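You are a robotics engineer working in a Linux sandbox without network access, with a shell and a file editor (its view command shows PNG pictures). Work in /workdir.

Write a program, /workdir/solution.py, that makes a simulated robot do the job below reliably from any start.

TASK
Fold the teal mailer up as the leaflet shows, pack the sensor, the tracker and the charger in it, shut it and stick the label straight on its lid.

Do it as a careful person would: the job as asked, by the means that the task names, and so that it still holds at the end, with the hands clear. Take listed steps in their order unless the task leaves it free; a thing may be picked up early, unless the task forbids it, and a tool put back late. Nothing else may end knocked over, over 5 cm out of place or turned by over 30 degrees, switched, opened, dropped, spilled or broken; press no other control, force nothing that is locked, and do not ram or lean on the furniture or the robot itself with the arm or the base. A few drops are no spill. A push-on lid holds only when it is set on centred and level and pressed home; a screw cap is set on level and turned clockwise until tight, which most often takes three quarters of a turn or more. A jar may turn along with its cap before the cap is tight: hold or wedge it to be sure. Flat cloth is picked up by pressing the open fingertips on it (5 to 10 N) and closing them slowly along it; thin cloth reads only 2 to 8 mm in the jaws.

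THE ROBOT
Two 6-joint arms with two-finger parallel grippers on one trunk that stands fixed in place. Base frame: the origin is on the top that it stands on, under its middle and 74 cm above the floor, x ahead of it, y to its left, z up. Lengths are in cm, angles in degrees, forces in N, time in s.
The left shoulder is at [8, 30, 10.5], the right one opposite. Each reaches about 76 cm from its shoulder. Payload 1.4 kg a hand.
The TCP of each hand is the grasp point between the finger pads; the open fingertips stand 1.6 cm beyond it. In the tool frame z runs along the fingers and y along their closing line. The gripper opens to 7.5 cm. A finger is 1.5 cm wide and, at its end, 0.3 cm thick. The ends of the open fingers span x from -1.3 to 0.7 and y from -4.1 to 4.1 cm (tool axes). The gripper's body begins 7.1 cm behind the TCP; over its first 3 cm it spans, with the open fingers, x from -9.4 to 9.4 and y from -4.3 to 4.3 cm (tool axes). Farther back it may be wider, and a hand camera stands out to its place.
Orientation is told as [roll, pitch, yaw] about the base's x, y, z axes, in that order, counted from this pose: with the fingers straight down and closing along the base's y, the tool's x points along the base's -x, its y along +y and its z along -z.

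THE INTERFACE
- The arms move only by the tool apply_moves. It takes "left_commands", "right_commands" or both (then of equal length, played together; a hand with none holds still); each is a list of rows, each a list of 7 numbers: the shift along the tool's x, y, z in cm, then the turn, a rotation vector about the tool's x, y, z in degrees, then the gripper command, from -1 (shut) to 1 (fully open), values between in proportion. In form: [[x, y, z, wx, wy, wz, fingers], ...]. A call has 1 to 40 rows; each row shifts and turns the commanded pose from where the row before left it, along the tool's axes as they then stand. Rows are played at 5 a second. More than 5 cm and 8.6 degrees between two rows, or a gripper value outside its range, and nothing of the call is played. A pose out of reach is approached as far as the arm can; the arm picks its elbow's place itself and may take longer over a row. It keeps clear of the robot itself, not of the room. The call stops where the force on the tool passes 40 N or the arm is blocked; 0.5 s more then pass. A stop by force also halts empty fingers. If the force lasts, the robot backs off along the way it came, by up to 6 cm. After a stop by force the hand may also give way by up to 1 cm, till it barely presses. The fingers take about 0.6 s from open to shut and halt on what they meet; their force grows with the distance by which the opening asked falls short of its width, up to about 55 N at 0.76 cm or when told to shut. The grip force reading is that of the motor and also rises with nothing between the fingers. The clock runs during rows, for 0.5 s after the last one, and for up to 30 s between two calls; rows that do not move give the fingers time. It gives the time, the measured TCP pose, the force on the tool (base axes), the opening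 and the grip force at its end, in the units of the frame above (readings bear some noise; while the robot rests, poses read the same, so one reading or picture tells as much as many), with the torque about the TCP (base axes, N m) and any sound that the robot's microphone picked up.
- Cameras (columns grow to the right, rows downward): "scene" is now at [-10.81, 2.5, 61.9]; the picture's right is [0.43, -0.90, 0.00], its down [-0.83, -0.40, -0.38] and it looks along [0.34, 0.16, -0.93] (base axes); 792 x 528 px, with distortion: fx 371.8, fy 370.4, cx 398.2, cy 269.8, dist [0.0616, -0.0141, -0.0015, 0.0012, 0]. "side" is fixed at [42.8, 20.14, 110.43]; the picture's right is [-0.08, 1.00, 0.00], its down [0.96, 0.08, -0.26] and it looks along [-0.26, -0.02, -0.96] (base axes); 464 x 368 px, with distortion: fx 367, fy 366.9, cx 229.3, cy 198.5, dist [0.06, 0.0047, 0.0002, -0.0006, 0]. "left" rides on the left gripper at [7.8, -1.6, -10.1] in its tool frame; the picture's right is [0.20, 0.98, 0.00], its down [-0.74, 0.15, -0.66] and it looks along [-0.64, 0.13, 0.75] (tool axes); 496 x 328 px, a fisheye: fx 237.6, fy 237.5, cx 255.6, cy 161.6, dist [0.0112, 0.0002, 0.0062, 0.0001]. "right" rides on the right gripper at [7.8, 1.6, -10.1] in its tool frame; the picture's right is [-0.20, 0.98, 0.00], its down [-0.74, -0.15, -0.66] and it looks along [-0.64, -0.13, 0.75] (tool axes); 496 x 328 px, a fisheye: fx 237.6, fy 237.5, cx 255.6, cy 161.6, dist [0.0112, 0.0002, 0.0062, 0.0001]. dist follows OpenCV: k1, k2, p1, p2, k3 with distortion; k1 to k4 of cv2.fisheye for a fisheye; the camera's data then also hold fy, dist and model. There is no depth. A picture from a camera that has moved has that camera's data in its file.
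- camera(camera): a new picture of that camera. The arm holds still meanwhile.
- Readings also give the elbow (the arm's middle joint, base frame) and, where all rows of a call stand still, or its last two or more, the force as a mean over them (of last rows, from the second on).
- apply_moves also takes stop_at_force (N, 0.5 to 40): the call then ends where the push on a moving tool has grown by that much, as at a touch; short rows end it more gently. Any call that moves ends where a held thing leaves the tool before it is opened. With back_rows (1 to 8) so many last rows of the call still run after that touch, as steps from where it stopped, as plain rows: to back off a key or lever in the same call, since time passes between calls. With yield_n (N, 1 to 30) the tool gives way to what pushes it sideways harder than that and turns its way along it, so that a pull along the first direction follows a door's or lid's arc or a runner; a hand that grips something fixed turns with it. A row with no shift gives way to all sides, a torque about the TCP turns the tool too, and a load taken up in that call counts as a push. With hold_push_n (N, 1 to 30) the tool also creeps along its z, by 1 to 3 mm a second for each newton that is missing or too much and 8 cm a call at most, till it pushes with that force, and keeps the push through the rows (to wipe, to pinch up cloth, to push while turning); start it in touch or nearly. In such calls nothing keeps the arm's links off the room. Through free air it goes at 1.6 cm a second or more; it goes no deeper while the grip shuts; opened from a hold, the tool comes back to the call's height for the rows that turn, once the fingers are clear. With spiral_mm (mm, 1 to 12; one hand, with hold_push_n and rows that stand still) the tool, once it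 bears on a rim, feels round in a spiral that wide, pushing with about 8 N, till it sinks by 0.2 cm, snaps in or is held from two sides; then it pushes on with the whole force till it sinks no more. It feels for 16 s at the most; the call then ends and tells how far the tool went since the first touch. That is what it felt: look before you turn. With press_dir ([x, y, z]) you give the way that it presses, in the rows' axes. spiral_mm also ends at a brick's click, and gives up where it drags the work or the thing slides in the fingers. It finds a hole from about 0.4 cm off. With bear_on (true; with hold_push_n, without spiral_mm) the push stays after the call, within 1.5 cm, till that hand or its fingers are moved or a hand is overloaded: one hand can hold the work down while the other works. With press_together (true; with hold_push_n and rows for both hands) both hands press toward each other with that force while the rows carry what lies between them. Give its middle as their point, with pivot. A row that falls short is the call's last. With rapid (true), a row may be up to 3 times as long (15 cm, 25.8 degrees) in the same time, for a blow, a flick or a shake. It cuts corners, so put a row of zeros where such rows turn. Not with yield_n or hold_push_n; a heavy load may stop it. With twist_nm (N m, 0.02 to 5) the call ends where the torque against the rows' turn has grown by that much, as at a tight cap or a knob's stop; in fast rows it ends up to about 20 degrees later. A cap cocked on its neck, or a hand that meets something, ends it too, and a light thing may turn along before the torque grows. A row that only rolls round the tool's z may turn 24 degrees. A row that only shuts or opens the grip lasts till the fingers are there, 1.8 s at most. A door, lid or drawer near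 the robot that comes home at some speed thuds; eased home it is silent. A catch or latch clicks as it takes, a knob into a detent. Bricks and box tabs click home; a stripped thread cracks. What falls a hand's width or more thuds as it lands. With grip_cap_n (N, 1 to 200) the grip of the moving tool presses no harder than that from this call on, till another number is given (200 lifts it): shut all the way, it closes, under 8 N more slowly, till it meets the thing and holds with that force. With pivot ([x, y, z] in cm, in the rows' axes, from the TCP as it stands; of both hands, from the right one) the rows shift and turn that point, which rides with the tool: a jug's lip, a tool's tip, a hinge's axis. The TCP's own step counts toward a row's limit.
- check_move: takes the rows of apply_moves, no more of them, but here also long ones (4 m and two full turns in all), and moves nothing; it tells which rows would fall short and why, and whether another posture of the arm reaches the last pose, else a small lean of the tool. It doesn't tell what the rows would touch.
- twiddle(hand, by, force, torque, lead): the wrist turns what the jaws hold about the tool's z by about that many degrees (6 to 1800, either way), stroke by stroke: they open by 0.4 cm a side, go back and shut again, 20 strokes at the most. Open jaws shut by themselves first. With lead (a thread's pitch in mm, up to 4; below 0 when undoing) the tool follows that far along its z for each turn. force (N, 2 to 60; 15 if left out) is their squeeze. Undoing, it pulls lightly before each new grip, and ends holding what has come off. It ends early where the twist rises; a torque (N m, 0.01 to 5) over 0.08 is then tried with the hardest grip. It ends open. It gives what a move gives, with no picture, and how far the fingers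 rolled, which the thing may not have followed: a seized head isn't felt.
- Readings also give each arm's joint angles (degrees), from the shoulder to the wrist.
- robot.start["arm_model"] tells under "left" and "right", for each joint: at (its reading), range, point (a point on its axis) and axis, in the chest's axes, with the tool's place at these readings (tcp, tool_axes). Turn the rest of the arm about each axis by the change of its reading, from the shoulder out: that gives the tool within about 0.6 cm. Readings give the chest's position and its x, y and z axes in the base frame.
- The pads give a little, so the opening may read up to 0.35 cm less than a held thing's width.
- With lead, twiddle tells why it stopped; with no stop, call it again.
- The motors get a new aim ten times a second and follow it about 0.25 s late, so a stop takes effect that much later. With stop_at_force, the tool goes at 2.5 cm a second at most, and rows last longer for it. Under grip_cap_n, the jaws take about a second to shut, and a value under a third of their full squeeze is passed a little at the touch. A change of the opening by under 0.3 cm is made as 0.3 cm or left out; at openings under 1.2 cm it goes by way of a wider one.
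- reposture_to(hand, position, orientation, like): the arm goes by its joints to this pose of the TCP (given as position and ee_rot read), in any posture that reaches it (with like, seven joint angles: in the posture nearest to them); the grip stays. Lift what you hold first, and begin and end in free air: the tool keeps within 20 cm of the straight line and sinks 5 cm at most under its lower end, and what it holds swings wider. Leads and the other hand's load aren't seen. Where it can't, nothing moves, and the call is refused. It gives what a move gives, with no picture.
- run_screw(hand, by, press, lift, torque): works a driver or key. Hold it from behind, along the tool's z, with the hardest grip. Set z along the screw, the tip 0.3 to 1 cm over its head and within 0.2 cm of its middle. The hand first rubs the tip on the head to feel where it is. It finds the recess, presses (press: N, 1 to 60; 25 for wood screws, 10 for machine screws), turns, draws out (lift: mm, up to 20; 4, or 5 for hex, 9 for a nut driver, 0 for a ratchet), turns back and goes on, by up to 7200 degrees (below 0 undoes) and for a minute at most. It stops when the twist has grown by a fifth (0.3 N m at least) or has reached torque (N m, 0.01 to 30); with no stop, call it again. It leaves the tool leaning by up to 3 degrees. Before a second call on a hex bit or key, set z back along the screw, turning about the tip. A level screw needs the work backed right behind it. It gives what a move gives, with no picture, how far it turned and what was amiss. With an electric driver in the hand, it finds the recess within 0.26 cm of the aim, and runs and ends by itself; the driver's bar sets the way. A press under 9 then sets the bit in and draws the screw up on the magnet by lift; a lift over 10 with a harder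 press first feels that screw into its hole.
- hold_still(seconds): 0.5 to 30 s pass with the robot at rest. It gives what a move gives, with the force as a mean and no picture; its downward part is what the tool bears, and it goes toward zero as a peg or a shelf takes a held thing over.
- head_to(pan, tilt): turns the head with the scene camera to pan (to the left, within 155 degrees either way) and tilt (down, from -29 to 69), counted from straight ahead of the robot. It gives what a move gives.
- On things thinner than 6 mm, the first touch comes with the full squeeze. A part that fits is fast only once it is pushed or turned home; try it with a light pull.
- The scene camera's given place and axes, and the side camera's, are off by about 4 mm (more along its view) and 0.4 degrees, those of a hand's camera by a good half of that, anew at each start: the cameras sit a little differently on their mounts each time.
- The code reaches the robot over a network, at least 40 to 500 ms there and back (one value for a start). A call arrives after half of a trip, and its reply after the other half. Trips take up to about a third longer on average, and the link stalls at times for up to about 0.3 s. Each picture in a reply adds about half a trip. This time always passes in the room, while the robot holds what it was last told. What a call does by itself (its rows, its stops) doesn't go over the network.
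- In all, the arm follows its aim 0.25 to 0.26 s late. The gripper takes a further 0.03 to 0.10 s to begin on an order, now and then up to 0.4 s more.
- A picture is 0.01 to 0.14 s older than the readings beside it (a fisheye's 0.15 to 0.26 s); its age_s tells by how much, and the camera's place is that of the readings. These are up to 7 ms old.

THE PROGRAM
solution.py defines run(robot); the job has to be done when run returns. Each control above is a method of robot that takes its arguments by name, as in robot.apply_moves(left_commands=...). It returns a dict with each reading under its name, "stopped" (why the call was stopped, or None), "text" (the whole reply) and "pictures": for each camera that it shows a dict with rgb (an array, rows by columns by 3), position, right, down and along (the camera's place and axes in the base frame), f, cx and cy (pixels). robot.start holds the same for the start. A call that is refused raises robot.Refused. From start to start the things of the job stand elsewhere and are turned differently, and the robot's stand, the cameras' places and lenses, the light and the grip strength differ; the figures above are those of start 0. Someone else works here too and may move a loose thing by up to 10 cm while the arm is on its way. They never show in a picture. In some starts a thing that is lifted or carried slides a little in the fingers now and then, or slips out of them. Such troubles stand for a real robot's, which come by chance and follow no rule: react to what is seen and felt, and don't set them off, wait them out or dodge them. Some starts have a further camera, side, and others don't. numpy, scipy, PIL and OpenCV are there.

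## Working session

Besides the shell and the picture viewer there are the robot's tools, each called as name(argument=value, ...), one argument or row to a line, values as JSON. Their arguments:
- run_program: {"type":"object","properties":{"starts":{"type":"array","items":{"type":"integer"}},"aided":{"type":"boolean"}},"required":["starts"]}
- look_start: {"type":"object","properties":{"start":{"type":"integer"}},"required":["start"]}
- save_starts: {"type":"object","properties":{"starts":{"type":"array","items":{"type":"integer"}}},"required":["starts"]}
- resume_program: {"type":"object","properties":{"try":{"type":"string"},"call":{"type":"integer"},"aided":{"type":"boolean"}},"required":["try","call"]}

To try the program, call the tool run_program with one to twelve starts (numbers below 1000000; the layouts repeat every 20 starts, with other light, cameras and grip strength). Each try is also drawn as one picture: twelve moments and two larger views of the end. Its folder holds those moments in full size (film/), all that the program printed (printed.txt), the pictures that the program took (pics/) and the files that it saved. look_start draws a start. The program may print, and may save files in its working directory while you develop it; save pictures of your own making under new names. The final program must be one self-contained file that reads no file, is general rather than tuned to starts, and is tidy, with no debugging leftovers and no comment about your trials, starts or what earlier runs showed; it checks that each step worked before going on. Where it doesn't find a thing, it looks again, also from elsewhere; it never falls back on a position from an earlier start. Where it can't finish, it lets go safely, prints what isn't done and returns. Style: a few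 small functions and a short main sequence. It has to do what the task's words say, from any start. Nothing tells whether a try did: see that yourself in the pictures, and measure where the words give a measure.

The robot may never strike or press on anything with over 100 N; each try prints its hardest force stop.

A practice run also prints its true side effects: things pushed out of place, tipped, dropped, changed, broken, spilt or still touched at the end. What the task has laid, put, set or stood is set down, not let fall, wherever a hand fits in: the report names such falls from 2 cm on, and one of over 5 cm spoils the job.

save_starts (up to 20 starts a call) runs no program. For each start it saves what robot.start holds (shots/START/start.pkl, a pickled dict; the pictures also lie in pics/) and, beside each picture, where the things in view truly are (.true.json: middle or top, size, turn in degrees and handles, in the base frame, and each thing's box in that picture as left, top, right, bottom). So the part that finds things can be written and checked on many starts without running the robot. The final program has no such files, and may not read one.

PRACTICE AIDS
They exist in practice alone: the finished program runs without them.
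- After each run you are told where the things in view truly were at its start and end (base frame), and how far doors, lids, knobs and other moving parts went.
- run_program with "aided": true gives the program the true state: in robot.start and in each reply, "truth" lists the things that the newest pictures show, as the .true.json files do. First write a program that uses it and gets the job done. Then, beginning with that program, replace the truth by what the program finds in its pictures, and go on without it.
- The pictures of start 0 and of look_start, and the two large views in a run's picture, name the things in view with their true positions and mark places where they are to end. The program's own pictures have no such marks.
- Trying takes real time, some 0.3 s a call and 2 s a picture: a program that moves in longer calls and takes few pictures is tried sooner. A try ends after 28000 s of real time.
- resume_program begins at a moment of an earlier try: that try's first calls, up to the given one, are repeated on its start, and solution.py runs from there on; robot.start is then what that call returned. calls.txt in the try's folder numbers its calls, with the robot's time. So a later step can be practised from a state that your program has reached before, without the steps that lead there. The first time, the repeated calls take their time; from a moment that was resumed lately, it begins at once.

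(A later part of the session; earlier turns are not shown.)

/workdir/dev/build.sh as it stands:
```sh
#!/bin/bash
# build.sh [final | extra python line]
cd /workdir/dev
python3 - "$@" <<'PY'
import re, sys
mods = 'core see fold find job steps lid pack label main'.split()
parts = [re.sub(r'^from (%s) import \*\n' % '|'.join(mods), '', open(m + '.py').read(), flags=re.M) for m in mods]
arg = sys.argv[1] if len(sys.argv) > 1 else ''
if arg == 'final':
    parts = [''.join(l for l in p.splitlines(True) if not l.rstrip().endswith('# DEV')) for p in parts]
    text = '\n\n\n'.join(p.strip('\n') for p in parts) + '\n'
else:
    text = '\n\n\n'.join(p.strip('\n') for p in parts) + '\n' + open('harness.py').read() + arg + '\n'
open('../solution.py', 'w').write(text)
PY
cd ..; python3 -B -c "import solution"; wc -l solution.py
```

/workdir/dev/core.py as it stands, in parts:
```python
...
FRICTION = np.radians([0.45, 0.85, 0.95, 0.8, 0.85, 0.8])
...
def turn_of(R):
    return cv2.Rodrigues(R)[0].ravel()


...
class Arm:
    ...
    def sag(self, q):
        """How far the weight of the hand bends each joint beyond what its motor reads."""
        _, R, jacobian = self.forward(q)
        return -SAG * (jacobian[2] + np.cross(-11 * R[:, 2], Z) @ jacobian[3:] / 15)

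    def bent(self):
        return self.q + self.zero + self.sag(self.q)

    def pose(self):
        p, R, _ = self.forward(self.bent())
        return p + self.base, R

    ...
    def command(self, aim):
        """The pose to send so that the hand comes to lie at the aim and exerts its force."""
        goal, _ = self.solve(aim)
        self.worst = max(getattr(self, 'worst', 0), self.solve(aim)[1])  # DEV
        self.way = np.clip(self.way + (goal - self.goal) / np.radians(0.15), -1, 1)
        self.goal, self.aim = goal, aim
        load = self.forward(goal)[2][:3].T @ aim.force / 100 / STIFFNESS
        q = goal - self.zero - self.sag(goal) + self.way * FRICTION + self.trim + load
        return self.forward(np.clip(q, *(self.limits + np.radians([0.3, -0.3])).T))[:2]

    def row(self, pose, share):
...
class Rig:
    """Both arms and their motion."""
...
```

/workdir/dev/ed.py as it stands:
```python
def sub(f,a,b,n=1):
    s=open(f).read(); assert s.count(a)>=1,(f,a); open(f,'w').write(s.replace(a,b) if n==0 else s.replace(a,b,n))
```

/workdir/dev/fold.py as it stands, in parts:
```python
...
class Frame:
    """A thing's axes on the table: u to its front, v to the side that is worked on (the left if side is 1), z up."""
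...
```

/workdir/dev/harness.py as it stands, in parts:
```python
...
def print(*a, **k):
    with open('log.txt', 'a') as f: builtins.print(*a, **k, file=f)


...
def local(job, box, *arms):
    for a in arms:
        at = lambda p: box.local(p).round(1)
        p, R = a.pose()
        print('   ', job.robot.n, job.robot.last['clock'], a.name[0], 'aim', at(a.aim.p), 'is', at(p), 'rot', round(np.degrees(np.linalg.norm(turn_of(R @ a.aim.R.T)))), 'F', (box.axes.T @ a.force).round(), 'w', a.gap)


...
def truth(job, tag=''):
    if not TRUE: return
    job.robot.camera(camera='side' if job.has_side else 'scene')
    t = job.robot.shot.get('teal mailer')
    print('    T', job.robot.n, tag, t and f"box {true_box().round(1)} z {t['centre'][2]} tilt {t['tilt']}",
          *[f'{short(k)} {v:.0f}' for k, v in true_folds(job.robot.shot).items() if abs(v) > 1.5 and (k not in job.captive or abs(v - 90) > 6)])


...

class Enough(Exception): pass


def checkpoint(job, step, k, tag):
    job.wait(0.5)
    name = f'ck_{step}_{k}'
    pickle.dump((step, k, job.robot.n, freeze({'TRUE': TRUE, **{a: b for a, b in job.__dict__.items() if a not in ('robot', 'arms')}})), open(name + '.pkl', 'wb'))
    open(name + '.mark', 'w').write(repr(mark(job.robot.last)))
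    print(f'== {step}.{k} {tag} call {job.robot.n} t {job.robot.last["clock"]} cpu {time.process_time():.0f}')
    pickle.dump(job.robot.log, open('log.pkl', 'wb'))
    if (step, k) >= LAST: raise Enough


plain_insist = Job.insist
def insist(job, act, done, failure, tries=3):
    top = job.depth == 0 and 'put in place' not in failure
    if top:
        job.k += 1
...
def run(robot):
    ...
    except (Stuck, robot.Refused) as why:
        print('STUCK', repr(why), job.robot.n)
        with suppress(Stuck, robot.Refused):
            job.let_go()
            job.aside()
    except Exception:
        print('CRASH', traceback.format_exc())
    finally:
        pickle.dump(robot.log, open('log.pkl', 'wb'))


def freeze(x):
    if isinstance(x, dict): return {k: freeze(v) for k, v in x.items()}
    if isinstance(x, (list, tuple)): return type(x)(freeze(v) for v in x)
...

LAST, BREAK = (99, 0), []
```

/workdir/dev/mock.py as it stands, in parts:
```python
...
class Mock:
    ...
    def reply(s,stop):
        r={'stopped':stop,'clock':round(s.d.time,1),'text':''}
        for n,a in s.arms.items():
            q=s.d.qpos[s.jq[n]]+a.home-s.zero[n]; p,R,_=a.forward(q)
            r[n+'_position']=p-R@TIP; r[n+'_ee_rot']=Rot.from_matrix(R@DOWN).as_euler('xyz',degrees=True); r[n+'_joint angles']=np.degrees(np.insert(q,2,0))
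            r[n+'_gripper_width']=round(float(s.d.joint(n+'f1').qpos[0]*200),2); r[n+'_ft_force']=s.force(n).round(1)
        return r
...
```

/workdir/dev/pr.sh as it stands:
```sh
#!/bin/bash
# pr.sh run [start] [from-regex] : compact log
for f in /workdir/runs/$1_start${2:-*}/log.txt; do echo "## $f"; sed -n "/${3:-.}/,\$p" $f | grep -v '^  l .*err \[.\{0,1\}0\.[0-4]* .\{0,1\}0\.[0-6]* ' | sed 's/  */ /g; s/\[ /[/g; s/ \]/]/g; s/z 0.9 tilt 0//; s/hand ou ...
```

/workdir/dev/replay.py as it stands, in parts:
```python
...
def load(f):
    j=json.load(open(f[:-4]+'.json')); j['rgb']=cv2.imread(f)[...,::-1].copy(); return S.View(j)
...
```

```bash
cd /workdir; for s in 11 16 19 9 0 6 8 10 12 13 15; do echo "## $s"; grep -E 'AGAIN|STUCK|ALL DONE|CRASH|Starting|REFUSED' runs/046_start$s/log.txt | cut -c1-170; done; ls runs/046_start3
```

```text
## 11
  AGAIN 2 the tracker lies in the way
  AGAIN 2 the charger lies in the way
Starting this step again: the arm was held up (stopped in row 1 (left hand): the force on the tool passed its limit at 40 N (the readings are from after the stop); the co
STUCK Stuck('the mailer is not to be seen') 166
## 16
  AGAIN 2 the charger lies in the way
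Starting this step again: the charger is not in the fingers.
  AGAIN 3 the charger lies in the way
STUCK Stuck('the label is not to be seen') 378
## 19
  AGAIN 2 the charger lies in the way
  AGAIN 2 the blank would not slide to the table's edge
Starting this step again: the arm was held up (stopped in row 1 (right hand): the force on the tool passed its limit at 40 N (the readings are from after the stop); the c
  AGAIN 2 a side wall has not locked
Starting this step again: the arm was held up (stopped in row 10 (left hand): the force on the tool passed its limit at 40 N (the readings are from after the stop); the c
  AGAIN 3 a side wall has not locked
STUCK Stuck('a side wall has not locked') 366
## 9
Starting this step again: the sensor is not in the fingers.
  AGAIN 2 the sensor lies in the way
  AGAIN 2 the charger lies in the way
  AGAIN 2 the blank would not slide to the table's edge
  AGAIN 2 the mailer could not be put in place
Starting this step again: the arm was held up (stopped in row 2 (left hand): the force on the tool passed its limit at 40 N (the readings are from after the stop); the co
STUCK Stuck('the mailer is not to be seen') 197
## 0
  AGAIN 2 the charger lies in the way
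  AGAIN 2 the blank would not slide to the table's edge
  AGAIN 3 the blank would not slide to the table's edge
  AGAIN 4 the blank would not slide to the table's edge
  AGAIN 5 the blank would not slide to the table's edge
Starting this step again: the blank would not slide to the table's edge.
  AGAIN 2 the front wall does not stand
  AGAIN 2 the blank would not slide to the table's edge
  AGAIN 3 the blank would not slide to the table's edge
  AGAIN 4 the blank would not slide to the table's edge
Starting this step again: the label is not to be seen.
  AGAIN 2 the label is not on the lid
ALL DONE
## 6
  AGAIN 2 the charger lies in the way
  AGAIN 2 the mailer could not be put in place
ALL DONE
## 8
Starting this step again: the charger is not in the fingers.
  AGAIN 2 the charger lies in the way
ALL DONE
## 10
  AGAIN 2 the charger lies in the way
Starting this step again: the charger is not in the fingers.
  AGAIN 3 the charger lies in the way
Starting this step again: the mailer has been moved.
  AGAIN 2 a side wall has not locked
ALL DONE
## 12
  AGAIN 2 the tracker lies in the way
  AGAIN 2 the charger lies in the way
  AGAIN 2 the blank would not slide to the table's edge
  AGAIN 3 the blank would not slide to the table's edge
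  AGAIN 2 the mailer could not be put in place
Starting this step again: the sensor had to be turned first.
  AGAIN 2 the sensor is not in the mailer
Starting this step again: the sensor had to be turned first.
  AGAIN 3 the sensor is not in the mailer
ALL DONE
## 13
  AGAIN 2 the charger lies in the way
ALL DONE
## 15
  AGAIN 2 the charger lies in the way
  AGAIN 2 the blank would not slide to the table's edge
ALL DONE
ck_1_0.mark
ck_1_0.pkl
ck_1_1.mark
ck_1_1.pkl
ck_1_2.mark
ck_1_2.pkl
ck_1_3.mark
ck_1_3.pkl
ck_2_1.mark
ck_2_1.pkl
ck_2_2.mark
ck_2_2.pkl
ck_3_1.mark
ck_3_1.pkl
ck_3_2.mark
ck_3_2.pkl
ck_4_1.mark
ck_4_1.pkl
ck_4_2.mark
ck_4_2.pkl
ck_5_1.mark
ck_5_1.pkl
ck_5_2.mark
ck_5_2.pkl
ck_5_3.mark
ck_5_3.pkl
ck_6_1.mark
ck_6_1.pkl
ck_6_2.mark
ck_6_2.pkl
ck_6_3.mark
ck_6_3.pkl
ck_7_1.mark
ck_7_1.pkl
ck_8_1.mark
ck_8_1.pkl
fit_0016.jpg
fit_0038.jpg
fit_0061.jpg
fit_0075.jpg
fit_0096.jpg
fit_0102.jpg
fit_0106.jpg
fit_0110.jpg
fit_0114.jpg
fit_0118.jpg
fit_0135.jpg
fit_0139.jpg
fit_0150.jpg
fit_0153.jpg
fit_0172.jpg
fit_0175.jpg
fit_0187.jpg
fit_0190.jpg
fit_0212.jpg
fit_0216.jpg
fit_0239.jpg
fit_0243.jpg
fit_0276.jpg
fit_0280.jpg
fit_0314.jpg
fit_0318.jpg
fit_0328.jpg
fit_0331.jpg
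fit_0336.jpg
fit_0346.jpg
fit_0350.jpg
fit_0360.jpg
fit_0363.jpg
fit_0367.jpg
fit_0378.jpg
fit_0382.jpg
fit_0392.jpg
fit_0399.jpg
fit_0409.jpg
fit_0419.jpg
fit_0431.jpg
fit_0443.jpg
fit_0453.jpg
fit_0465.jpg
fit_0474.jpg
fit_0479.jpg
fit_0497.jpg
fit_0510.jpg
fit_0526.jpg
log.pkl
log.txt
pics
printed.txt
solution.py
```

```bash
cd /workdir; dev/pr.sh 046 11 '== 1.3' | head -60; dev/pr.sh 046 9 '== 1.3' | head -70
```

```text
## /workdir/runs/046_start11/log.txt
== 1.3 the charger lies in the way call 96 t 174.9 cpu 32
 101 186.5 r aim [23.8 18.5 0.3] err [0.8 1.6 0.4] [3. -1. -0.] F [-3. -12. -0.] w 4.54
 ? IK right 2.1 [70. 59. 22. 82. 90. 0.]
 ! 102 188.0 right (row 4: the arm can't take that pose from this posture; short by 1.0 cm and 0.0 degr
 ? IK right 2.4 [70. 59. 21. 83. 90. 0.]
 112 207.5 r aim [8.7 2.8 -0.4] is [9.3 3.8 -0.6] rot 1 F [10. -2. 3.] w 4.05
 113 209.1 r aim [6.7 2.8 5.1] is [8. 3.7 3.1] rot 3 F [13. -1. -2.] w 4.03
 arc 37/3.1 56/2.7 69/2.6 110/3.4 125/5.8 134/5.3 141/5.2 149/5.1
 122 228.3 r aim [0.2 2.6 4.9] is [-0.4 3. 4.3] rot 4 F [8. -1. 15.] w 3.91
 L 126 238.3 [1.2] [27.3 13.3 0.7] err [0.2 -0.2 -0.3] front 90/88 fe+ -19/-17 fe- -18/-17?
== 2.1 the front wall does not stand call 127 t 240.0 cpu 35
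grip right 0 [0. 0.34 -0.94] 6 6
 pinch 0.22
 139 261.0 r aim [28.6 -7.6 3.] err [-0.7 -1. 0.] [-2. 2. 0.] F [-1. 1. 3.] w 0.22
 L 142 267.2 [1.3] [28.9 -3.2 -99.9] err [0.1 -0.2 0.1] front 90/88 fe+ -11/-17 fe- -17/-17
 ! 156 292.9 stopped: stopped in row 1 (left hand): the force on the tool passed its limit at 40 N (the readings stops so far: 1, the hardest at 40 N
Starting this step again: the arm was held up (stopped in row 1 (left hand): the force on the tool passed its limit at 40 N (the readings are from after the stop); the commanded pose is now the measured one).
 ! 157 295.9 stops so far: 1, the hardest at 40 N
   (+2 more)
 L 160 306.8 [417.7, 388.0, 214.3, 195.0] NOT FOUND [25.6 -15.6 -99.]
 ! 161 311.4 stops so far: 1, the hardest at 40 N
 L 162 311.4 [432.6, 414.0, 208.2, 190.3] NOT FOUND [25.6 -15.6 -99.]
 ! 163 315.7 stops so far: 1, the hardest at 40 N
   (+1 more)
 L 165 317.0 [396.4, 381.0, 220.1, 201.9] NOT FOUND [25.6 -15.6 -99.]
 ! 166 321.5 stops so far: 1, the hardest at 40 N
STUCK Stuck('the mailer is not to be seen') 166
 ? IK left 0.3 [-8. 4. 85. 81. 88. -10.]
 ! 167 324.0 stops so far: 1, the hardest at 40 N
## /workdir/runs/046_start9/log.txt
== 1.3 the charger lies in the way call 103 t 209.2 cpu 31
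 108 222.6 r aim [32.4 16.3 0.3] err [2. 0.1 0.2] [0. -1. -1.] F [-5. -7. -1.] w 4.52
 ? IK right 1.4 [61. 59. 22. 81. 88. -9.]
 ! 109 224.1 right (row 3: the arm can't take that pose from this posture; short by 1.0 cm and 0.0 degr
 ? IK right 1.4 [61. 59. 22. 81. 88. -9.]
 AGAIN 2 the blank would not slide to the table's edge
 116 242.9 r aim [31.7 16.2 0.3] err [-0.6 -0.4 -0.1] [-1. 1. -0.] F [-8. -9. 5.] w 4.49
 ? IK right 1.8 [61. 59. 21. 82. 88. -9.]
 126 264.1 l aim [8.7 2.8 -0.4] is [9.4 2.8 -0.6] rot 1 F [8. 2. -2.] w 4.03
 127 265.9 l aim [6.7 2.8 5.1] is [8. 2.7 4.5] rot 3 F [9. 3. -2.] w 4.06
 arc 50/4.3 73/4.2 95/4.1 101/4.0 125/4.9 136/4.9 142/4.8 151/4.9
 136 286.0 l aim [0.1 2.8 4.1] is [-0.7 3.4 3.3] rot 2 F [5. 1. 9.] w 4.03
 L 140 295.8 [1.0] [28.4 18.1 24.8] err [-0.1 0.1 -0.2] front 96/95 fe+ -39/-40 fe- -40/-40
== 2.1 the front wall does not stand call 141 t 297.9 cpu 36
grip left 0 [0. 0. -1.] 6 7
 pinch 0.2
 153 320.1 l aim [31.6 -4.7 3.] err [0.2 0.1 0.] [-0. 0. 0.] F [2. -0. 5.] w 0.2
 L 157 334.6 [1.5] [31. 1.2 -81.7] err [-0.2 0.1 0.3] front 91/90 fe+ -38/-40? fe- -42/-40
 AGAIN 2 the mailer could not be put in place
grip right 0 [0. 0.17 -0.98] 2 2
 pinch 0.2
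 170 355.9 r aim [28.2 -7.6 3.] err [-0.9 -0.8 -0.2] [-2. 2. -0.] F [1. 0. 2.] w 0.2
 L 173 362.4 [1.4] [29.2 -3.2 -100.2] err [-0.3 0.1 -0.2] front 92/92 fe+ -38/-40 fe- -40/-40
 ! 187 390.6 stopped: stopped in row 2 (left hand): the force on the tool passed its limit at 40 N (the readings stops so far: 1, the hardest at 40 N
Starting this step again: the arm was held up (stopped in row 2 (left hand): the force on the tool passed its limit at 40 N (the readings are from after the stop); the commanded pose is now the measured one).
 ! 188 393.7 stops so far: 1, the hardest at 40 N
   (+2 more)
 L 191 404.3 [393.8, 449.9, 192.4, 190.8] NOT FOUND [26.2 -17.8 -103.] tilt 26
 ! 192 409.4 stops so far: 1, the hardest at 40 N
 L 193 409.4 [415.6, 458.6, 185.3, 191.1] NOT FOUND [26.2 -17.8 -103.] tilt 26
 ! 194 414.3 stops so far: 1, the hardest at 40 N
   (+1 more)
 L 196 415.8 [409.8, 413.9, 188.3, 191.9] NOT FOUND [26.2 -17.8 -103.] tilt 26
 ! 197 420.7 stops so far: 1, the hardest at 40 N
STUCK Stuck('the mailer is not to be seen') 197
 ! 198 423.3 stops so far: 1, the hardest at 40 N
```

```bash
cd /workdir; sed -n '140,160p' runs/046_start11/calls.txt | cut -c1-220; ls runs/046_start11 runs/046_start11/film; tail -12 runs/046_start3/log.txt | cut -c1-250; cat runs/046_start3/printed.txt | tail -5
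```

```text
140 262.8 s apply_moves
141 267.2 s apply_moves
142 267.3 s camera
143 272.3 s apply_moves
144 273.3 s apply_moves
145 274.4 s apply_moves
146 274.4 s camera
147 277.4 s apply_moves
148 284.3 s apply_moves
149 285.5 s apply_moves
150 286.7 s apply_moves
151 287.5 s apply_moves
152 288.6 s apply_moves
153 289.6 s apply_moves
154 290.6 s apply_moves
155 291.6 s apply_moves
156 292.9 s apply_moves
157 295.9 s apply_moves
158 298.8 s apply_moves
159 306.8 s apply_moves
160 306.9 s camera
runs/046_start11:
calls.txt
ck_1_0.mark
ck_1_0.pkl
ck_1_1.mark
ck_1_1.pkl
ck_1_2.mark
ck_1_2.pkl
ck_1_3.mark
ck_1_3.pkl
ck_2_1.mark
ck_2_1.pkl
film
film.png
fit_0016.jpg
fit_0037.jpg
fit_0048.jpg
fit_0064.jpg
fit_0075.jpg
fit_0094.jpg
fit_0100.jpg
fit_0105.jpg
fit_0109.jpg
fit_0126.jpg
fit_0130.jpg
fit_0142.jpg
fit_0146.jpg
fit_0160.jpg
fit_0162.jpg
fit_0165.jpg
log.pkl
log.txt
pics
printed.txt
solution.py

runs/046_start11/film:
00_0s.png
01_23s.png
02_62s.png
03_71s.png
04_99s.png
05_125s.png
06_162s.png
07_194s.png
08_246s.png
09_274s.png
10_307s.png
11_327s.png
== 7.1 the lid does not stay shut call 498 t 1075.1 cpu 89
  F 500 label scene [  4.2  48.9 153.7] err [-0.1 -0.2 -0.3] z 7.5 tilt 0 
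30 0 0
    505 1094.3 l aim [2.6 0.  8. ] is [2.5 0.3 8.2] rot 0 F [-5.  0.  3.] w 0.04
  H 510 [ 0.8 -0.5  3.8  4.6] 0.2 true [-2.2 -0.5 -1.5] 0 36
    516 1122.8 l aim [3.3 0.5 7.5] is [3.7 0.5 7.1] rot 1 F [-0. -2.  2.] w 0.04
    516 1122.8 r aim [-2.   0.   6.4] is [-1.9  0.4  6.5] rot 1 F [-1. -1. 10.] w 3.0
  REFUSED the controller broke the call off; the robot may have moved [('left', [[0.68, -0.59, 0.49, 2.2, 0.53, -2.72, -0.79], [0.7, -0.54, 0.52, 2.2, 0.53, -2.72, -0.79], [1.36, -0.33, 0.21, 2.41, 1.83, -5.4, -0.79], [1.37, -0.25, 0.17, 2.29, 1.91, 
  l 526 1142.1 [0.5] [ 26.5  -6.  -55.5] err [ 0.1 -0.3  0.5]
  F 527 label scene [ 27.4  -4.3 121.7] err [ 0.1 -0.2 -1.3] z 6.4 tilt 2 
== 8.1 the label is not on the lid call 528 t 1144.5 cpu 93
  F 529 label scene [ 27.4  -4.3 121.8] err [ 0.1 -0.2 -1.2] z 6.4 tilt 2 
```

View /workdir/runs/046_start11/film.png

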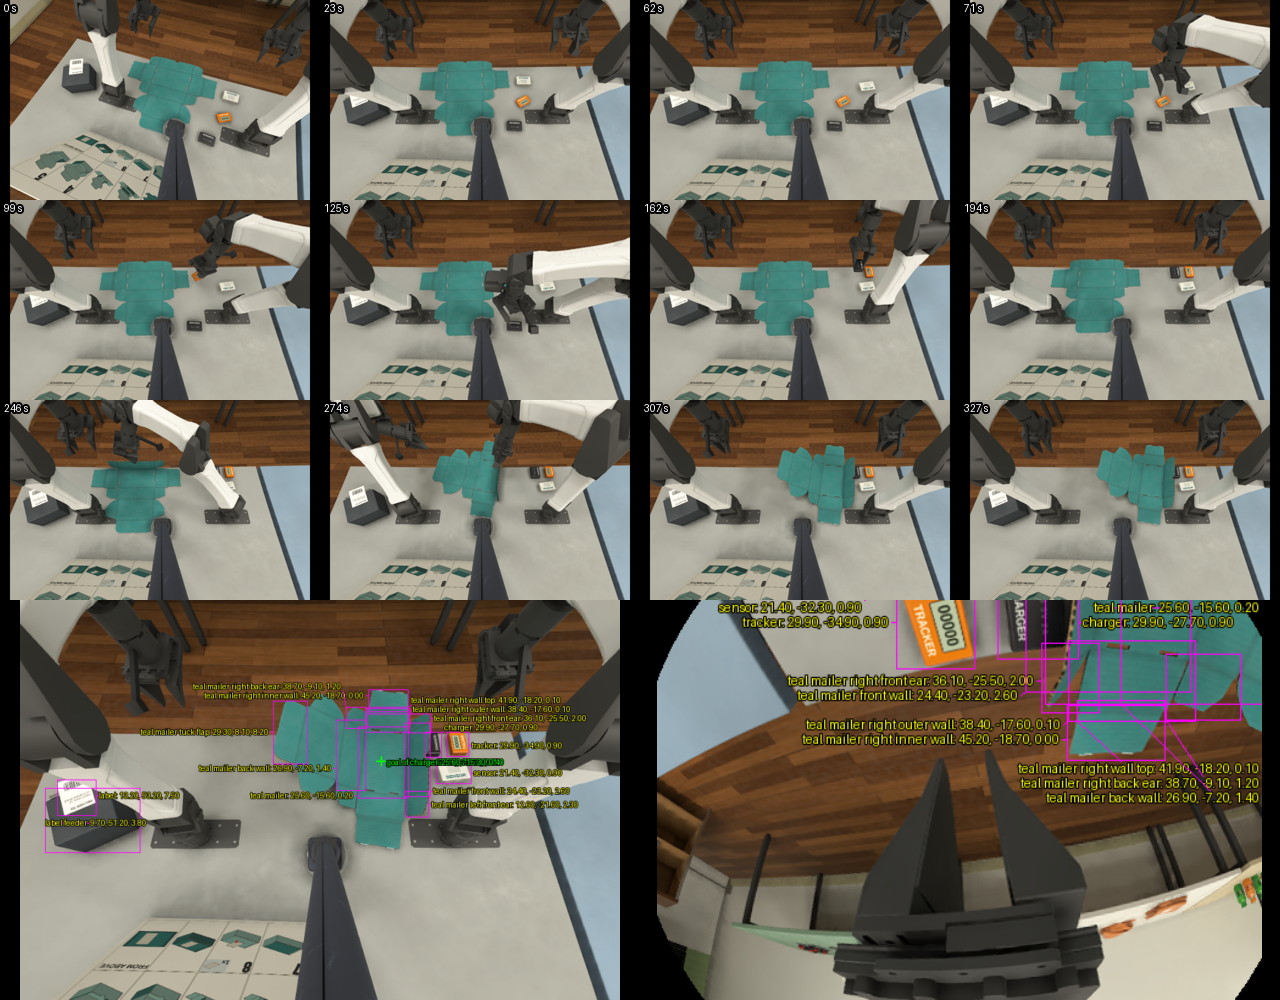

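```bash
cd /workdir; for d in runs/045_start* runs/046_start*; do echo "$d $(sed -n '/== 2.1/,/== 2.2/p' $d/log.txt | grep -E '^  L|arc|! ' | sed 's/  */ /g; s/\[ /[/g; s/ fe+.*fe- [^ ]*//' | cut -c1-120 | tail -3 | tr '\n' '|')"; done | cut -c1-330
```

```text
runs/045_start11  ! 216 446.9 stops so far: 1, the hardest at 40 N| L 217 446.9 [1.8] [29.8 -2.1 -101.4] err [0.1 -0.2 -0.4] front 79/77 back 90/90 lid -45/-46 be+ -35/-76? be- -45/-44| ! 218 448.7 stops so far: 1, the hardest at 40 N|
runs/045_start14  L 131 243.4 [2.9, 3.0, 2.9, 2.9] [30. -2.3 -100.4] err [-0.3 -0.2 -0.4] front 87/85| arc 21/6.0 31/5.2 45/4.8 75/4.7 96/4.7 112/4.7 133/4.7 145/4.7 152/4.7 157/4.8 162/4.9 168/5.0| L 152 293.8 [3.3, 4.2, 3.2, 3.2] [29.9 -2.7 -101.8] err [-0.3 -0.1 0.2] front 83/82 back 90/90 lid -47/-46 be+ -35/-76?|
runs/045_start16  L 144 317.5 [1.3] [29.2 -1.7 -99.5] err [-0.3 -0. -0.5] front 90/89| arc 25/5.6 32/5.1 47/4.9 74/4.7 96/4.7 111/4.8 137/4.9 146/4.9 153/4.9 159/5.0 167/5.1| L 164 371.5 [1.3] [29.1 -2.1 -100.8] err [-0.4 0. 0.2] front 83/82 back 90/90 lid -46/-46 be+ -35/-44 be- -45/-44|
runs/045_start19  L 132 297.4 [0.9] [29.5 -2.1 -99.8] err [-0.1 -0.3 0.2] front 91/88| arc 28/5.7 33/5.0 45/4.6 74/4.5 96/4.5 110/4.4 135/4.6 146/4.5 154/4.6 158/4.7 166/4.8 170/4.9| L 153 353.5 [1.2] [29.3 -2.8 -101.1] err [-0.2 -0.3 -0.1] front 79/77 back 89/90 lid -44/-45 be+ -35/-44? be- -45/-44|
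runs/045_start2  L 142 306.8 [0.7] [30.1 -1.6 -98.9] err [0.3 -0.1 0.1] front 89/87| arc 25/5.7 31/5.6 60/5.5 81/5.5 99/5.5 115/5.5 135/5.7 147/5.6 155/5.6 157/5.5 159/5.4 162/5.3 169/5.1| L 164 362.7 [0.8] [30. -1.6 -98.2] err [0.2 -0.1 0.8] front 72/70 back 90/90 lid -38/-39 be+ -35/-42 be- -41/-42|
runs/045_start4  ! 168 377.8 stops so far: 1, the hardest at 40 N| L 169 377.8 [1.7] [29.5 -2.5 -100.7] err [-0. -0.1 0.3] front 81/79 back 91/90 lid -45/-46 be+ -35/-44 be- -45/-44| ! 170 380.2 stops so far: 1, the hardest at 40 N|
runs/045_start7  L 134 294.8 [1.3] [28.6 -1.7 -100.3] err [-0.2 0.2 -0.3] front 90/89| arc 22/6.1 31/5.2 46/4.8 74/4.7 96/4.7 111/4.8 135/4.9 145/4.8 152/4.8 156/4.9 166/5.0 167/5.0| L 155 348.8 [1.7] [28.5 -1.9 -101. ] err [-0.2 0.3 -0. ] front 84/84 back 90/90 lid -46/-47 be+ -35/-77? be- -44/-44|
runs/045_start9  L 145 309.6 [1.9] [29. -2. -99.9] err [-0.3 0.1 0.1] front 88/87| arc 26/5.3 33/5.1 49/4.8 74/4.7 96/4.8 111/4.8 136/5.0 147/5.0 155/5.0 160/5.1 165/5.2 169/5.3| L 166 361.8 [2.0] [29. -2.3 -101.2] err [-0.3 0.1 -0.2] front 83/82 back 90/90 lid -45/-46 be+ -35/-76? be- -45/-43|
runs/046_start0  L 214 397.3 [1.4] [28.9 -1.8 -100.4] err [-0.1 -0.3 -0.4] front 90/89| arc 24/5.5 30/5.1 45/4.7 73/4.5 96/4.5 110/4.5 133/4.6 145/4.6 152/4.6 156/4.7 160/4.8 167/4.9| L 237 447.9 [1.5] [28.9 -2.3 -102.1] err [-0.2 -0.3 -0.1] front 81/80 back 90/90 lid -46/-46 be+ -35/-76? be- -44/-43|
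runs/046_start10  L 134 269.9 [1.8] [28.9 -2.2 -100.6] err [-0.3 -0. -0.6] front 91/91| arc 28/5.7 33/5.0 49/4.6 75/4.5 96/4.5 110/4.5 137/4.6 148/4.7 156/4.7 161/4.8 168/5.0| L 155 319.6 [2.4] [28.9 -2.6 -101.4] err [-0.3 -0.1 -0.4] front 85/84 back 90/90 lid -45/-46 be+ -35/-76? be- -45/-43|
runs/046_start11  ! 166 321.5 stops so far: 1, the hardest at 40 N| ! 167 324.0 stops so far: 1, the hardest at 40 N| ! 168 326.5 stops so far: 1, the hardest at 40 N|
runs/046_start12  L 187 372.6 [2.4] [29.3 -2.5 -101.1] err [-0.3 -0.3 -0.1] front 90/90| arc 22/5.7 29/5.0 44/4.7 74/4.5 94/4.3 111/4.3 129/4.4 145/4.5 152/4.5 156/4.6 159/4.7 161/4.7 165/4.8 167/4.8| L 212 428.7 [3.2, 5.1, 3.1, 3.2] [29.2 -3.2 -102.8] err [-0.4 -0.2 0.2] front 80/79 back 90/89 lid -45/-45 be+ -35/-74?|
runs/046_start13  L 141 277.6 [1.2] [29.2 -1.8 -99.9] err [0. -0. 0.1] front 90/89| arc 21/5.6 29/5.0 43/4.9 74/4.8 96/4.8 111/4.8 135/4.9 143/4.9 151/4.9 156/4.9 165/5.0 166/5.1| L 163 331.8 [1.6] [29.1 -2. -100.9] err [-0. -0. 0.1] front 84/83 back 91/90 lid -47/-46 be+ -35/-44 be- -47/-44|
runs/046_start15  L 144 298.7 [2.4] [29.4 -2.3 -100.7] err [-0.1 -0.3 -0.7] front 91/89| arc 22/5.8 31/5.0 45/4.6 73/4.5 96/4.4 110/4.5 133/4.6 144/4.5 151/4.6 155/4.7 163/4.7 166/4.8| L 166 353.6 [3.1, 3.0, 3.1, 2.9] [29.3 -2.9 -102.1] err [-0.2 -0.3 -0.1] front 81/81 back 91/90 lid -46/-46 be+ -32/-76|
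runs/046_start16  L 143 318.6 [1.2] [28.9 -1.8 -100.1] err [-0.3 -0. -0.1] front 89/89| arc 23/5.9 28/4.5 46/4.3 76/4.8 96/4.8 112/4.9 135/5.1 146/5.0 154/5.1 158/5.2 165/5.3 167/5.3| L 164 374.5 [1.4] [28.6 -2.1 -99.8] err [-0.4 0.1 0.2] front 83/82 back 90/90 lid -46/-46 be+ -35/-44 be- -45/-44|
runs/046_start19  L 147 327.6 [1.6] [29.8 -2.4 -100. ] err [-0.1 -0.4 0. ] front 90/89| arc 22/6.0 29/4.8 46/4.7 74/4.6 95/4.5 110/4.1 133/4.4 148/4.5 155/4.6 160/4.8 162/4.8 165/4.8 169/4.9| L 171 387.5 [1.7] [29.6 -3.4 -100.4] err [-0.2 -0.3 -0.4] front 82/80 back 89/89 lid -45/-45 be+ -35/-41? be- -42/-41|
runs/046_start3  L 150 284.5 [1.0] [29.7 -1.9 -99.9] err [-0. -0.3 0.1] front 90/89| arc 20/5.7 27/5.1 47/4.7 75/4.5 95/4.5 111/4.5 136/4.7 145/4.6 153/4.7 158/4.7 165/4.8 169/4.9| L 172 336.4 [1.0] [29.7 -2.3 -101.6] err [-0.1 -0.2 0.4] front 83/82 back 89/90 lid -46/-46 be+ -35/-76? be- -43/-43|
runs/046_start6  L 150 317.4 [2.1] [29.3 -1.7 -100.6] err [-0.1 -0.1 -0.6] front 89/88| arc 22/5.8 30/5.1 44/4.7 75/4.6 95/4.6 110/4.6 134/4.7 145/4.7 153/4.7 157/4.8 165/4.9 167/5.0| L 173 374.1 [2.1] [29.2 -2.2 -101.7] err [-0.2 -0. 0.3] front 85/84 back 90/90 lid -47/-47 be+ -35/-76? be- -44/-44|
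runs/046_start8  L 134 269.0 [1.1] [29.2 -2.1 -100.2] err [-0.1 -0.2 -0.2] front 90/90| arc 27/5.5 32/5.1 49/4.7 74/4.7 97/4.7 111/4.6 136/4.8 147/4.8 155/4.9 160/5.0 169/5.1| L 154 319.9 [1.1] [29.1 -2.3 -101.3] err [-0.2 -0.1 -0.3] front 87/86 back 90/90 lid -46/-47 be+ -35/-76? be- -44/-43|
runs/046_start9  ! 197 420.7 stops so far: 1, the hardest at 40 N| ! 198 423.3 stops so far: 1, the hardest at 40 N| ! 199 426.1 stops so far: 1, the hardest at 40 N|
```

```bash
cd /workdir; grep -h -A2 '^grip right 0' runs/046_start*/log.txt | grep 'aim' | sed 's/  */ /g' | grep -E 'aim \[ ?2[789]\.[0-9] -7' | head -20; python3 - <<'E'
import pickle,glob,numpy as np
np.set_printoptions(precision=1,suppress=True,linewidth=200)
for f in sorted(glob.glob('runs/046_start*/ck_2_1.pkl')):
    d=pickle.load(open(f,'rb'))[3]
    print(f[9:17],'edge',round(d['edge'],1),'L trim',np.degrees(d['left']['trim']),'R trim',np.degrees(d['right']['trim']),'Rzero',np.degrees(d['right']['zero']))
E
```

```text
start0/c edge 33.7 L trim [ 0.9 -0.2  1.   0.4 -0.4 -0.6] R trim [-0.   0.3  1.1 -1.1 -1.1 -0.1] Rzero [-0.4 -0.1 -0.  -0.4 -1.2 -2.8]
start10/ edge 33.7 L trim [0. 0. 0. 0. 0. 0.] R trim [ 0.1  0.5 -0.  -0.6 -0.1 -0.3] Rzero [ 0.2 -0.   0.   2.2  2.7 -0.5]
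start11/ edge 34.1 L trim [ 0.6 -1.1  1.   0.5 -1.1  0.2] R trim [-0.3  1.1 -1.1  0.1 -1.1 -0.3] Rzero [-0.  -0.2 -0.   0.9  1.9  4.1]
start12/ edge 33.6 L trim [ 0.3 -0.2  0.8  0.6 -0.6 -1. ] R trim [-0.6  1.1 -1.1 -1.1 -0.9  0.6] Rzero [-0.4 -0.1  0.1  2.7 -3.  -1.6]
start13/ edge 33.9 L trim [ 0.6 -1.1  1.1 -0.2 -0.8 -0.4] R trim [-0.2 -1.1  0.4 -0.2 -0.4 -0.7] Rzero [-0.3 -0.3 -0.   0.2  0.3  1.9]
start15/ edge 33.8 L trim [ 0.7 -1.1  1.1 -0.1 -0.9 -0.8] R trim [ 0.3  0.   1.1 -1.1 -0.6 -0.1] Rzero [-0.  -0.2  0.  -1.1  1.3 -3.3]
start16/ edge 33.6 L trim [0. 0. 0. 0. 0. 0.] R trim [-0.3  0.3  0.  -0.3 -0.1  0. ] Rzero [-0.3 -0.2 -0.  -0.2 -0.6 -1.6]
start19/ edge 33.9 L trim [ 1.  -1.   0.6  1.  -0.6 -0.6] R trim [ 0.4  0.8  1.1 -1.1 -0.7  0.2] Rzero [-0.2 -0.4  0.1  2.9  0.5 -1.7]
start3/c edge 34.0 L trim [ 0.6 -0.4 -0.   0.7 -1.1  0.1] R trim [ 0.1  0.2  1.1 -1.  -0.9 -0.8] Rzero [ 0.  -0.3 -0.   1.7  1.9  4.4]
start6/c edge 33.9 L trim [ 0.6 -0.8  1.1  1.1 -0.4 -1.1] R trim [ 0.2  0.3  1.1 -1.1 -1.1  0.4] Rzero [-0.1 -0.1  0.   1.3 -0.2 -0.3]
start8/c edge 33.8 L trim [0. 0. 0. 0. 0. 0.] R trim [ 0.   0.8 -0.7  0.   0.  -0.1] Rzero [ 0.1 -0.1 -0.  -0.   1.2  0.4]
start9/c edge 33.7 L trim [ 0.3 -0.1  0.7  0.9 -0.8 -1.1] R trim [-0.1 -1.1  0.9 -1.1  1.1  0.2] Rzero [-0.1 -0.2  0.   1.9  1.8 -4.9]
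```

```bash
cd /workdir; python3 - <<'E'
import pickle,glob,numpy as np
np.set_printoptions(precision=1,suppress=True,linewidth=200)
for ck in ('2_1','5_3'):
  for f in sorted(glob.glob(f'runs/045_start*/ck_{ck}.pkl')):
    d=pickle.load(open(f,'rb'))[3]
    print(ck,f[9:17],'L trim',np.degrees(d['left']['trim']),'R trim',np.degrees(d['right']['trim']))
E
for r in 045 046; do echo $r; grep -h -A2 '^grip' runs/${r}_start*/log.txt | grep ' aim ' | sed 's/.*err \[\([^]]*\)\].*/\1/' | awk '{n++; s+=sqrt($1*$1+$2*$2); if(sqrt($1*$1+$2*$2)>0.7)b++} END{print n, s/n, b}'; done; cat dev/sysid.py
```

```text
2_1 start11/ L trim [0. 0. 0. 0. 0. 0.] R trim [ 0.1  1.1  0.9 -0.4  1.1 -0.9]
2_1 start14/ L trim [0. 0. 0. 0. 0. 0.] R trim [ 0.1  0.5  0.7 -1.1  0.6 -1.1]
2_1 start16/ L trim [0. 0. 0. 0. 0. 0.] R trim [-0.2  1.   1.  -1.1  0.5 -1.1]
2_1 start19/ L trim [0. 0. 0. 0. 0. 0.] R trim [-0.5  0.8  1.1 -1.1 -0.2 -1.1]
2_1 start2/c L trim [0. 0. 0. 0. 0. 0.] R trim [-0.5  1.1  0.7 -1.1  0.1 -1.1]
2_1 start4/c L trim [0. 0. 0. 0. 0. 0.] R trim [-0.7  1.1  0.6 -1.1  0.2 -1.1]
2_1 start7/c L trim [0. 0. 0. 0. 0. 0.] R trim [-1.   1.1 -0.7 -1.1  0.8 -1.1]
2_1 start9/c L trim [0. 0. 0. 0. 0. 0.] R trim [ 0.1  0.1 -0.2 -0.2 -0.5  0.2]
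5_3 start11/ L trim [-0.  -1.1 -0.2 -0.  -0.6 -0.2] R trim [ 0.2 -0.5 -0.4 -0.3 -0.1 -0. ]
5_3 start14/ L trim [-0.1 -0.8 -0.3  0.1 -0.4 -0.1] R trim [ 0.  -0.4 -1.1  0.5 -0.5  0.2]
5_3 start19/ L trim [ 0.  -0.7 -0.6 -0.  -0.3 -0.1] R trim [ 0.1 -0.9 -1.1  0.5  0.2 -0. ]
5_3 start2/c L trim [ 0.1 -0.6 -0.4 -0.2 -0.4  0.3] R trim [-0.1 -1.1 -0.  -0.5 -0.  -0.1]
5_3 start4/c L trim [ 0.  -0.1 -0.2 -0.4 -0.8  0.2] R trim [-0.2 -1.1 -1.   0.2  0.7 -0.1]
5_3 start7/c L trim [ 0.2 -0.5 -0.  -0.5 -0.6  0.7] R trim [ 0.  -1.1  0.2 -0.3  0.2 -0.1]
5_3 start9/c L trim [-0.2 -0.9 -0.3 -0.  -0.2 -0.1] R trim [ 0.  -0.4 -0.8  0.2 -0.3 -0.1]
045
046
import sys,glob; sys.path.insert(0,'dev')
from kin import *
np.set_printoptions(precision=2,suppress=True,linewidth=200)
for f in sorted(glob.glob('runs/00[89]*/log.pkl')):
    L,P,M,_=pickle.load(open(f,'rb'))
    for h in ('left','right'):
        k=Kin(M[h]); D=[];T=[];tags=[]
        for tag,hh,t,cmd,r,st,reach in L:
            if hh!=h or reach: continue
            q=np.array(r['joint angles'])[J]
            p,R,Pt,A=k.fk(q)
            Jm=np.vstack([np.cross(A,p-Pt).T/100,A.T])
            tau=Jm.T@np.r_[r['ft_force'],r['torque']]
            qm,_=k.ik(np.array(r['position']),ori(r['ee_rot']),q)
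            qc,e=k.ik(*cmd,q)
            D.append(qc-q);T.append(tau);tags.append(tag)
            if f.count('start11') and h=='right' and 'still' in tag: print(tag,'dq',qc-q,'tau',tau,'F',r['ft_force'],'fkerr',(p-r['position']).round(2))
        D=np.array(D);T=np.array(T); m=np.array(['still' in t for t in tags])
        print(f,h,'Kp',(T[m]*D[m]).sum(0)/(D[m]**2).sum(0)*57.3,'corr',np.array([np.corrcoef(T[m][:,i],D[m][:,i])[0,1] for i in range(6)]))awk: cmd. line:1: fatal: division by zero attempted
awk: cmd. line:1: fatal: division by zero attempted
```

```bash
cd /workdir/dev; python3 - <<'E'
from ed import sub
sub('harness.py','''class Enough(Exception): pass
''','''class Enough(Exception): pass


TRACE = []
plain_note = Rig.note
def note(job, reply):
    import sys
    f, who = sys._getframe(1), []
    while f and len(who) < 6: who.append(f.f_code.co_name); f = f.f_back
    before = {a.name: dict(aim=freeze(a.aim), goal=a.goal, way=a.way, trim=a.trim, cmd=getattr(a, 'cmd', None), zero=a.zero) for a in job.arms}
    cut = plain_note(job, reply)
    for a in job.arms: before[a.name].update(q=a.q, bent=a.bent(), pose=a.pose(), force=a.force, gap=a.gap)
    TRACE.append((job.robot.n, reply['clock'], who, cut, job.box and (job.box.x, job.box.y, job.box.yaw), before))
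    if SPY and SPY[0] <= job.robot.n <= SPY[1]: truth(job, ' '.join(who[1:4]))
    return cut
Rig.note = note
''')
sub('harness.py','''        pickle.dump(robot.log, open('log.pkl', 'wb'))


def freeze''','''        pickle.dump(robot.log, open('log.pkl', 'wb'))
        pickle.dump(TRACE, open('trace.pkl', 'wb'))


def freeze''')
sub('harness.py','''    pickle.dump(job.robot.log, open('log.pkl', 'wb'))
''','''    pickle.dump(job.robot.log, open('log.pkl', 'wb')); pickle.dump(TRACE, open('trace.pkl', 'wb'))
''')
sub('harness.py','LAST, BREAK = (99, 0), []','LAST, BREAK, SPY = (99, 0), [], None')
sub('core.py','''        q = goal - self.zero - self.sag(goal) + self.way * FRICTION + self.trim + load
''','''        q = goal - self.zero - self.sag(goal) + self.way * FRICTION + self.trim + load
        self.cmd = q  # DEV
''')
E
cat > tr.py <<'E'
"""tr.py RUN_startN from to [arms] : per call trace in the box frame"""
import sys,pickle,numpy as np
from fold import *
np.set_printoptions(precision=1,suppress=True,linewidth=220)
T=pickle.load(open(f'/workdir/runs/{sys.argv[1]}/trace.pkl','rb'))
for n,t,who,cut,box,A in T:
    if int(sys.argv[2])<=n<=int(sys.argv[3]):
        B=Frame(*box); out=[]
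        for a in sys.argv[4] if len(sys.argv)>4 else 'lr':
            d=A['left' if a=='l' else 'right']; p,R=d['pose']
            out.append(f"{a} {B.local(d['aim']['p'])} e{B.axes.T@(p-d['aim']['p'])} {np.degrees(np.linalg.norm(turn_of(R@d['aim']['R'].T))):.0f}o F{(B.axes.T@d['force']).round().astype(int)} w{d['gap']:.1f}")
        print(' '.join(f"{n} {t} {'/'.join(w for w in who[1:4] if w not in ('move','<lambda>','counted'))} {' '.join(out)} {cut[:30]}".replace('[ ','[').split()))
E
./build.sh 'LAST=(2,2); SPY=(147,175)'
```

```text
1739 solution.py
```

resume_program(
  try="046_start11",
  call=127,
  aided=true,
)

```text
start 11: the program ran to its end; ended at 607 s after 195 calls; force stops 0; side effects: none; picture: runs/047_start11/film.png
truly, at the start (base frame, cm): teal mailer middle [25.8, 9.1, 0.2], turned 92.0 degrees; sensor middle [24.7, -21.1, 0.9], turned 88.0 degrees; teal mailer inside top [25.4, 9.1, 0.3], turned 92.0 degrees; tracker middle [13.4, -19.8, 0.9], turned 118.0 degrees; charger middle [1.3, -14.4, 0.9], turned 87.0 degrees; label middle [13.2, 53.2, 7.5], turned 119.0 degrees; teal mailer right front ear middle [34.1, 21.3, 0.2], turned to -0.0 degrees (shut 90.0, open 0.0); teal mailer right inner wall middle [25.3, 29.0, 0.2], turned to 0.0 degrees (shut 90.0, open 0.0); teal mailer right wall top middle [25.4, 25.6, 0.2], turned to 0.0 degrees (shut 90.0, open 0.0); teal mailer right outer wall middle [25.5, 22.1, 0.2], turned to -0.0 degrees (shut 90.0, open 0.0); teal mailer front wall middle [34.6, 9.3, 0.2], turned to -0.0 degrees (shut 90.0, open 0.0); teal mailer left inner wall middle [26.4, -10.8, 0.2], turned to 0.0 degrees (shut 90.0, open 0.0); teal mailer right back ear middle [16.8, 20.8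, 0.2], turned to 0.0 degrees (shut 90.0, open 0.0); teal mailer left wall top middle [26.3, -7.4, 0.2], turned to 0.0 degrees (shut 90.0, open 0.0); teal mailer left front ear middle [34.8, -2.6, 0.2], turned to -0.0 degrees (shut 90.0, open 0.0); teal mailer left outer wall middle [26.2, -3.9, 0.2], turned to -0.0 degrees (shut 90.0, open 0.0)
truly, at the end (base frame, cm): teal mailer middle [30.4, 16.8, 2.9], turned 0.0 degrees; sensor middle [21.4, -32.3, 0.9], turned -83.0 degrees; teal mailer inside top [30.4, 17.2, 2.9], turned 0.0 degrees; tracker middle [29.9, -34.9, 0.9], turned 0.0 degrees; charger middle [29.9, -27.7, 0.9], turned -1.0 degrees; label middle [13.2, 53.2, 7.5], turned 119.0 degrees; teal mailer lid middle [30.3, 33.5, 0.2], turned to 0.5 degrees (shut 90.0, open 0.0); teal mailer right lid wing middle [41.3, 33.6, 0.2], turned to 0.7 degrees (shut 90.0, open 0.0); teal mailer tuck flap middle [30.2, 41.8, 0.3], turned to 0.6 degrees (shut 90.0, open 0.0); teal mailer back wall middle [30.3, 24.9, 0.2], turned to 29.3 degrees (shut 90.0, open 0.0); teal mailer right back ear middle [42.3, 24.8, 0.1], turned to 0.1 degrees (shut 90.0, open 0.0); teal mailer left lid wing middle [19.3, 33.5, 0.3], turned to 0.5 degrees (shut 90.0, open 0.0); teal mailer front wall middle [30.4, 13.3, 8.5], turned to 88.8 degrees (shut 90.0, open 0.0); teal mailer left back ear middle [18.3, 24.6, 0.2], turned to 0.2 degrees (shut 90.0, open 0.0); teal mailer right outer wall middle [43.4, 16.8, 2.8], turned to -0.8 degrees (shut 90.0, open 0.0); teal mailer right front ear middle [42.3, 12.7, 8.7], turned to -16.6 degrees (shut 90.0, open 0.0)
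truly, parts that move: teal mailer right front ear turns from 90 (shut) to 0 (open) degrees: -0 at the start, -35.4 to 0.1 on the way, -16.6 at the end; teal mailer right inner wall turns from 90 (shut) to 0 (open) degrees: 0 at the start, 0 to 0 on the way, -0 at the end; teal mailer right wall top turns from 90 (shut) to 0 (open) degrees: 0 at the start, 0 to 0 on the way, -0 at the end; teal mailer right outer wall turns from 90 (shut) to 0 (open) degrees: -0 at the start, -1.2 to 0.1 on the way, -0.8 at the end; teal mailer front wall turns from 90 (shut) to 0 (open) degrees: -0 at the start, -0.6 to 148.8 on the way, 88.8 at the end; teal mailer left inner wall turns from 90 (shut) to 0 (open) degrees: 0 at the start, 0 to 0 on the way, -0 at the end; teal mailer right back ear turns from 90 (shut) to 0 (open) degrees: 0 at the start, 0 to 0.1 on the way, 0.1 at the end; teal mailer left wall top turns from 90 (shut) to 0 (open) degrees: 0 at the start, 0 to 0 on the way, -0 at the end
```

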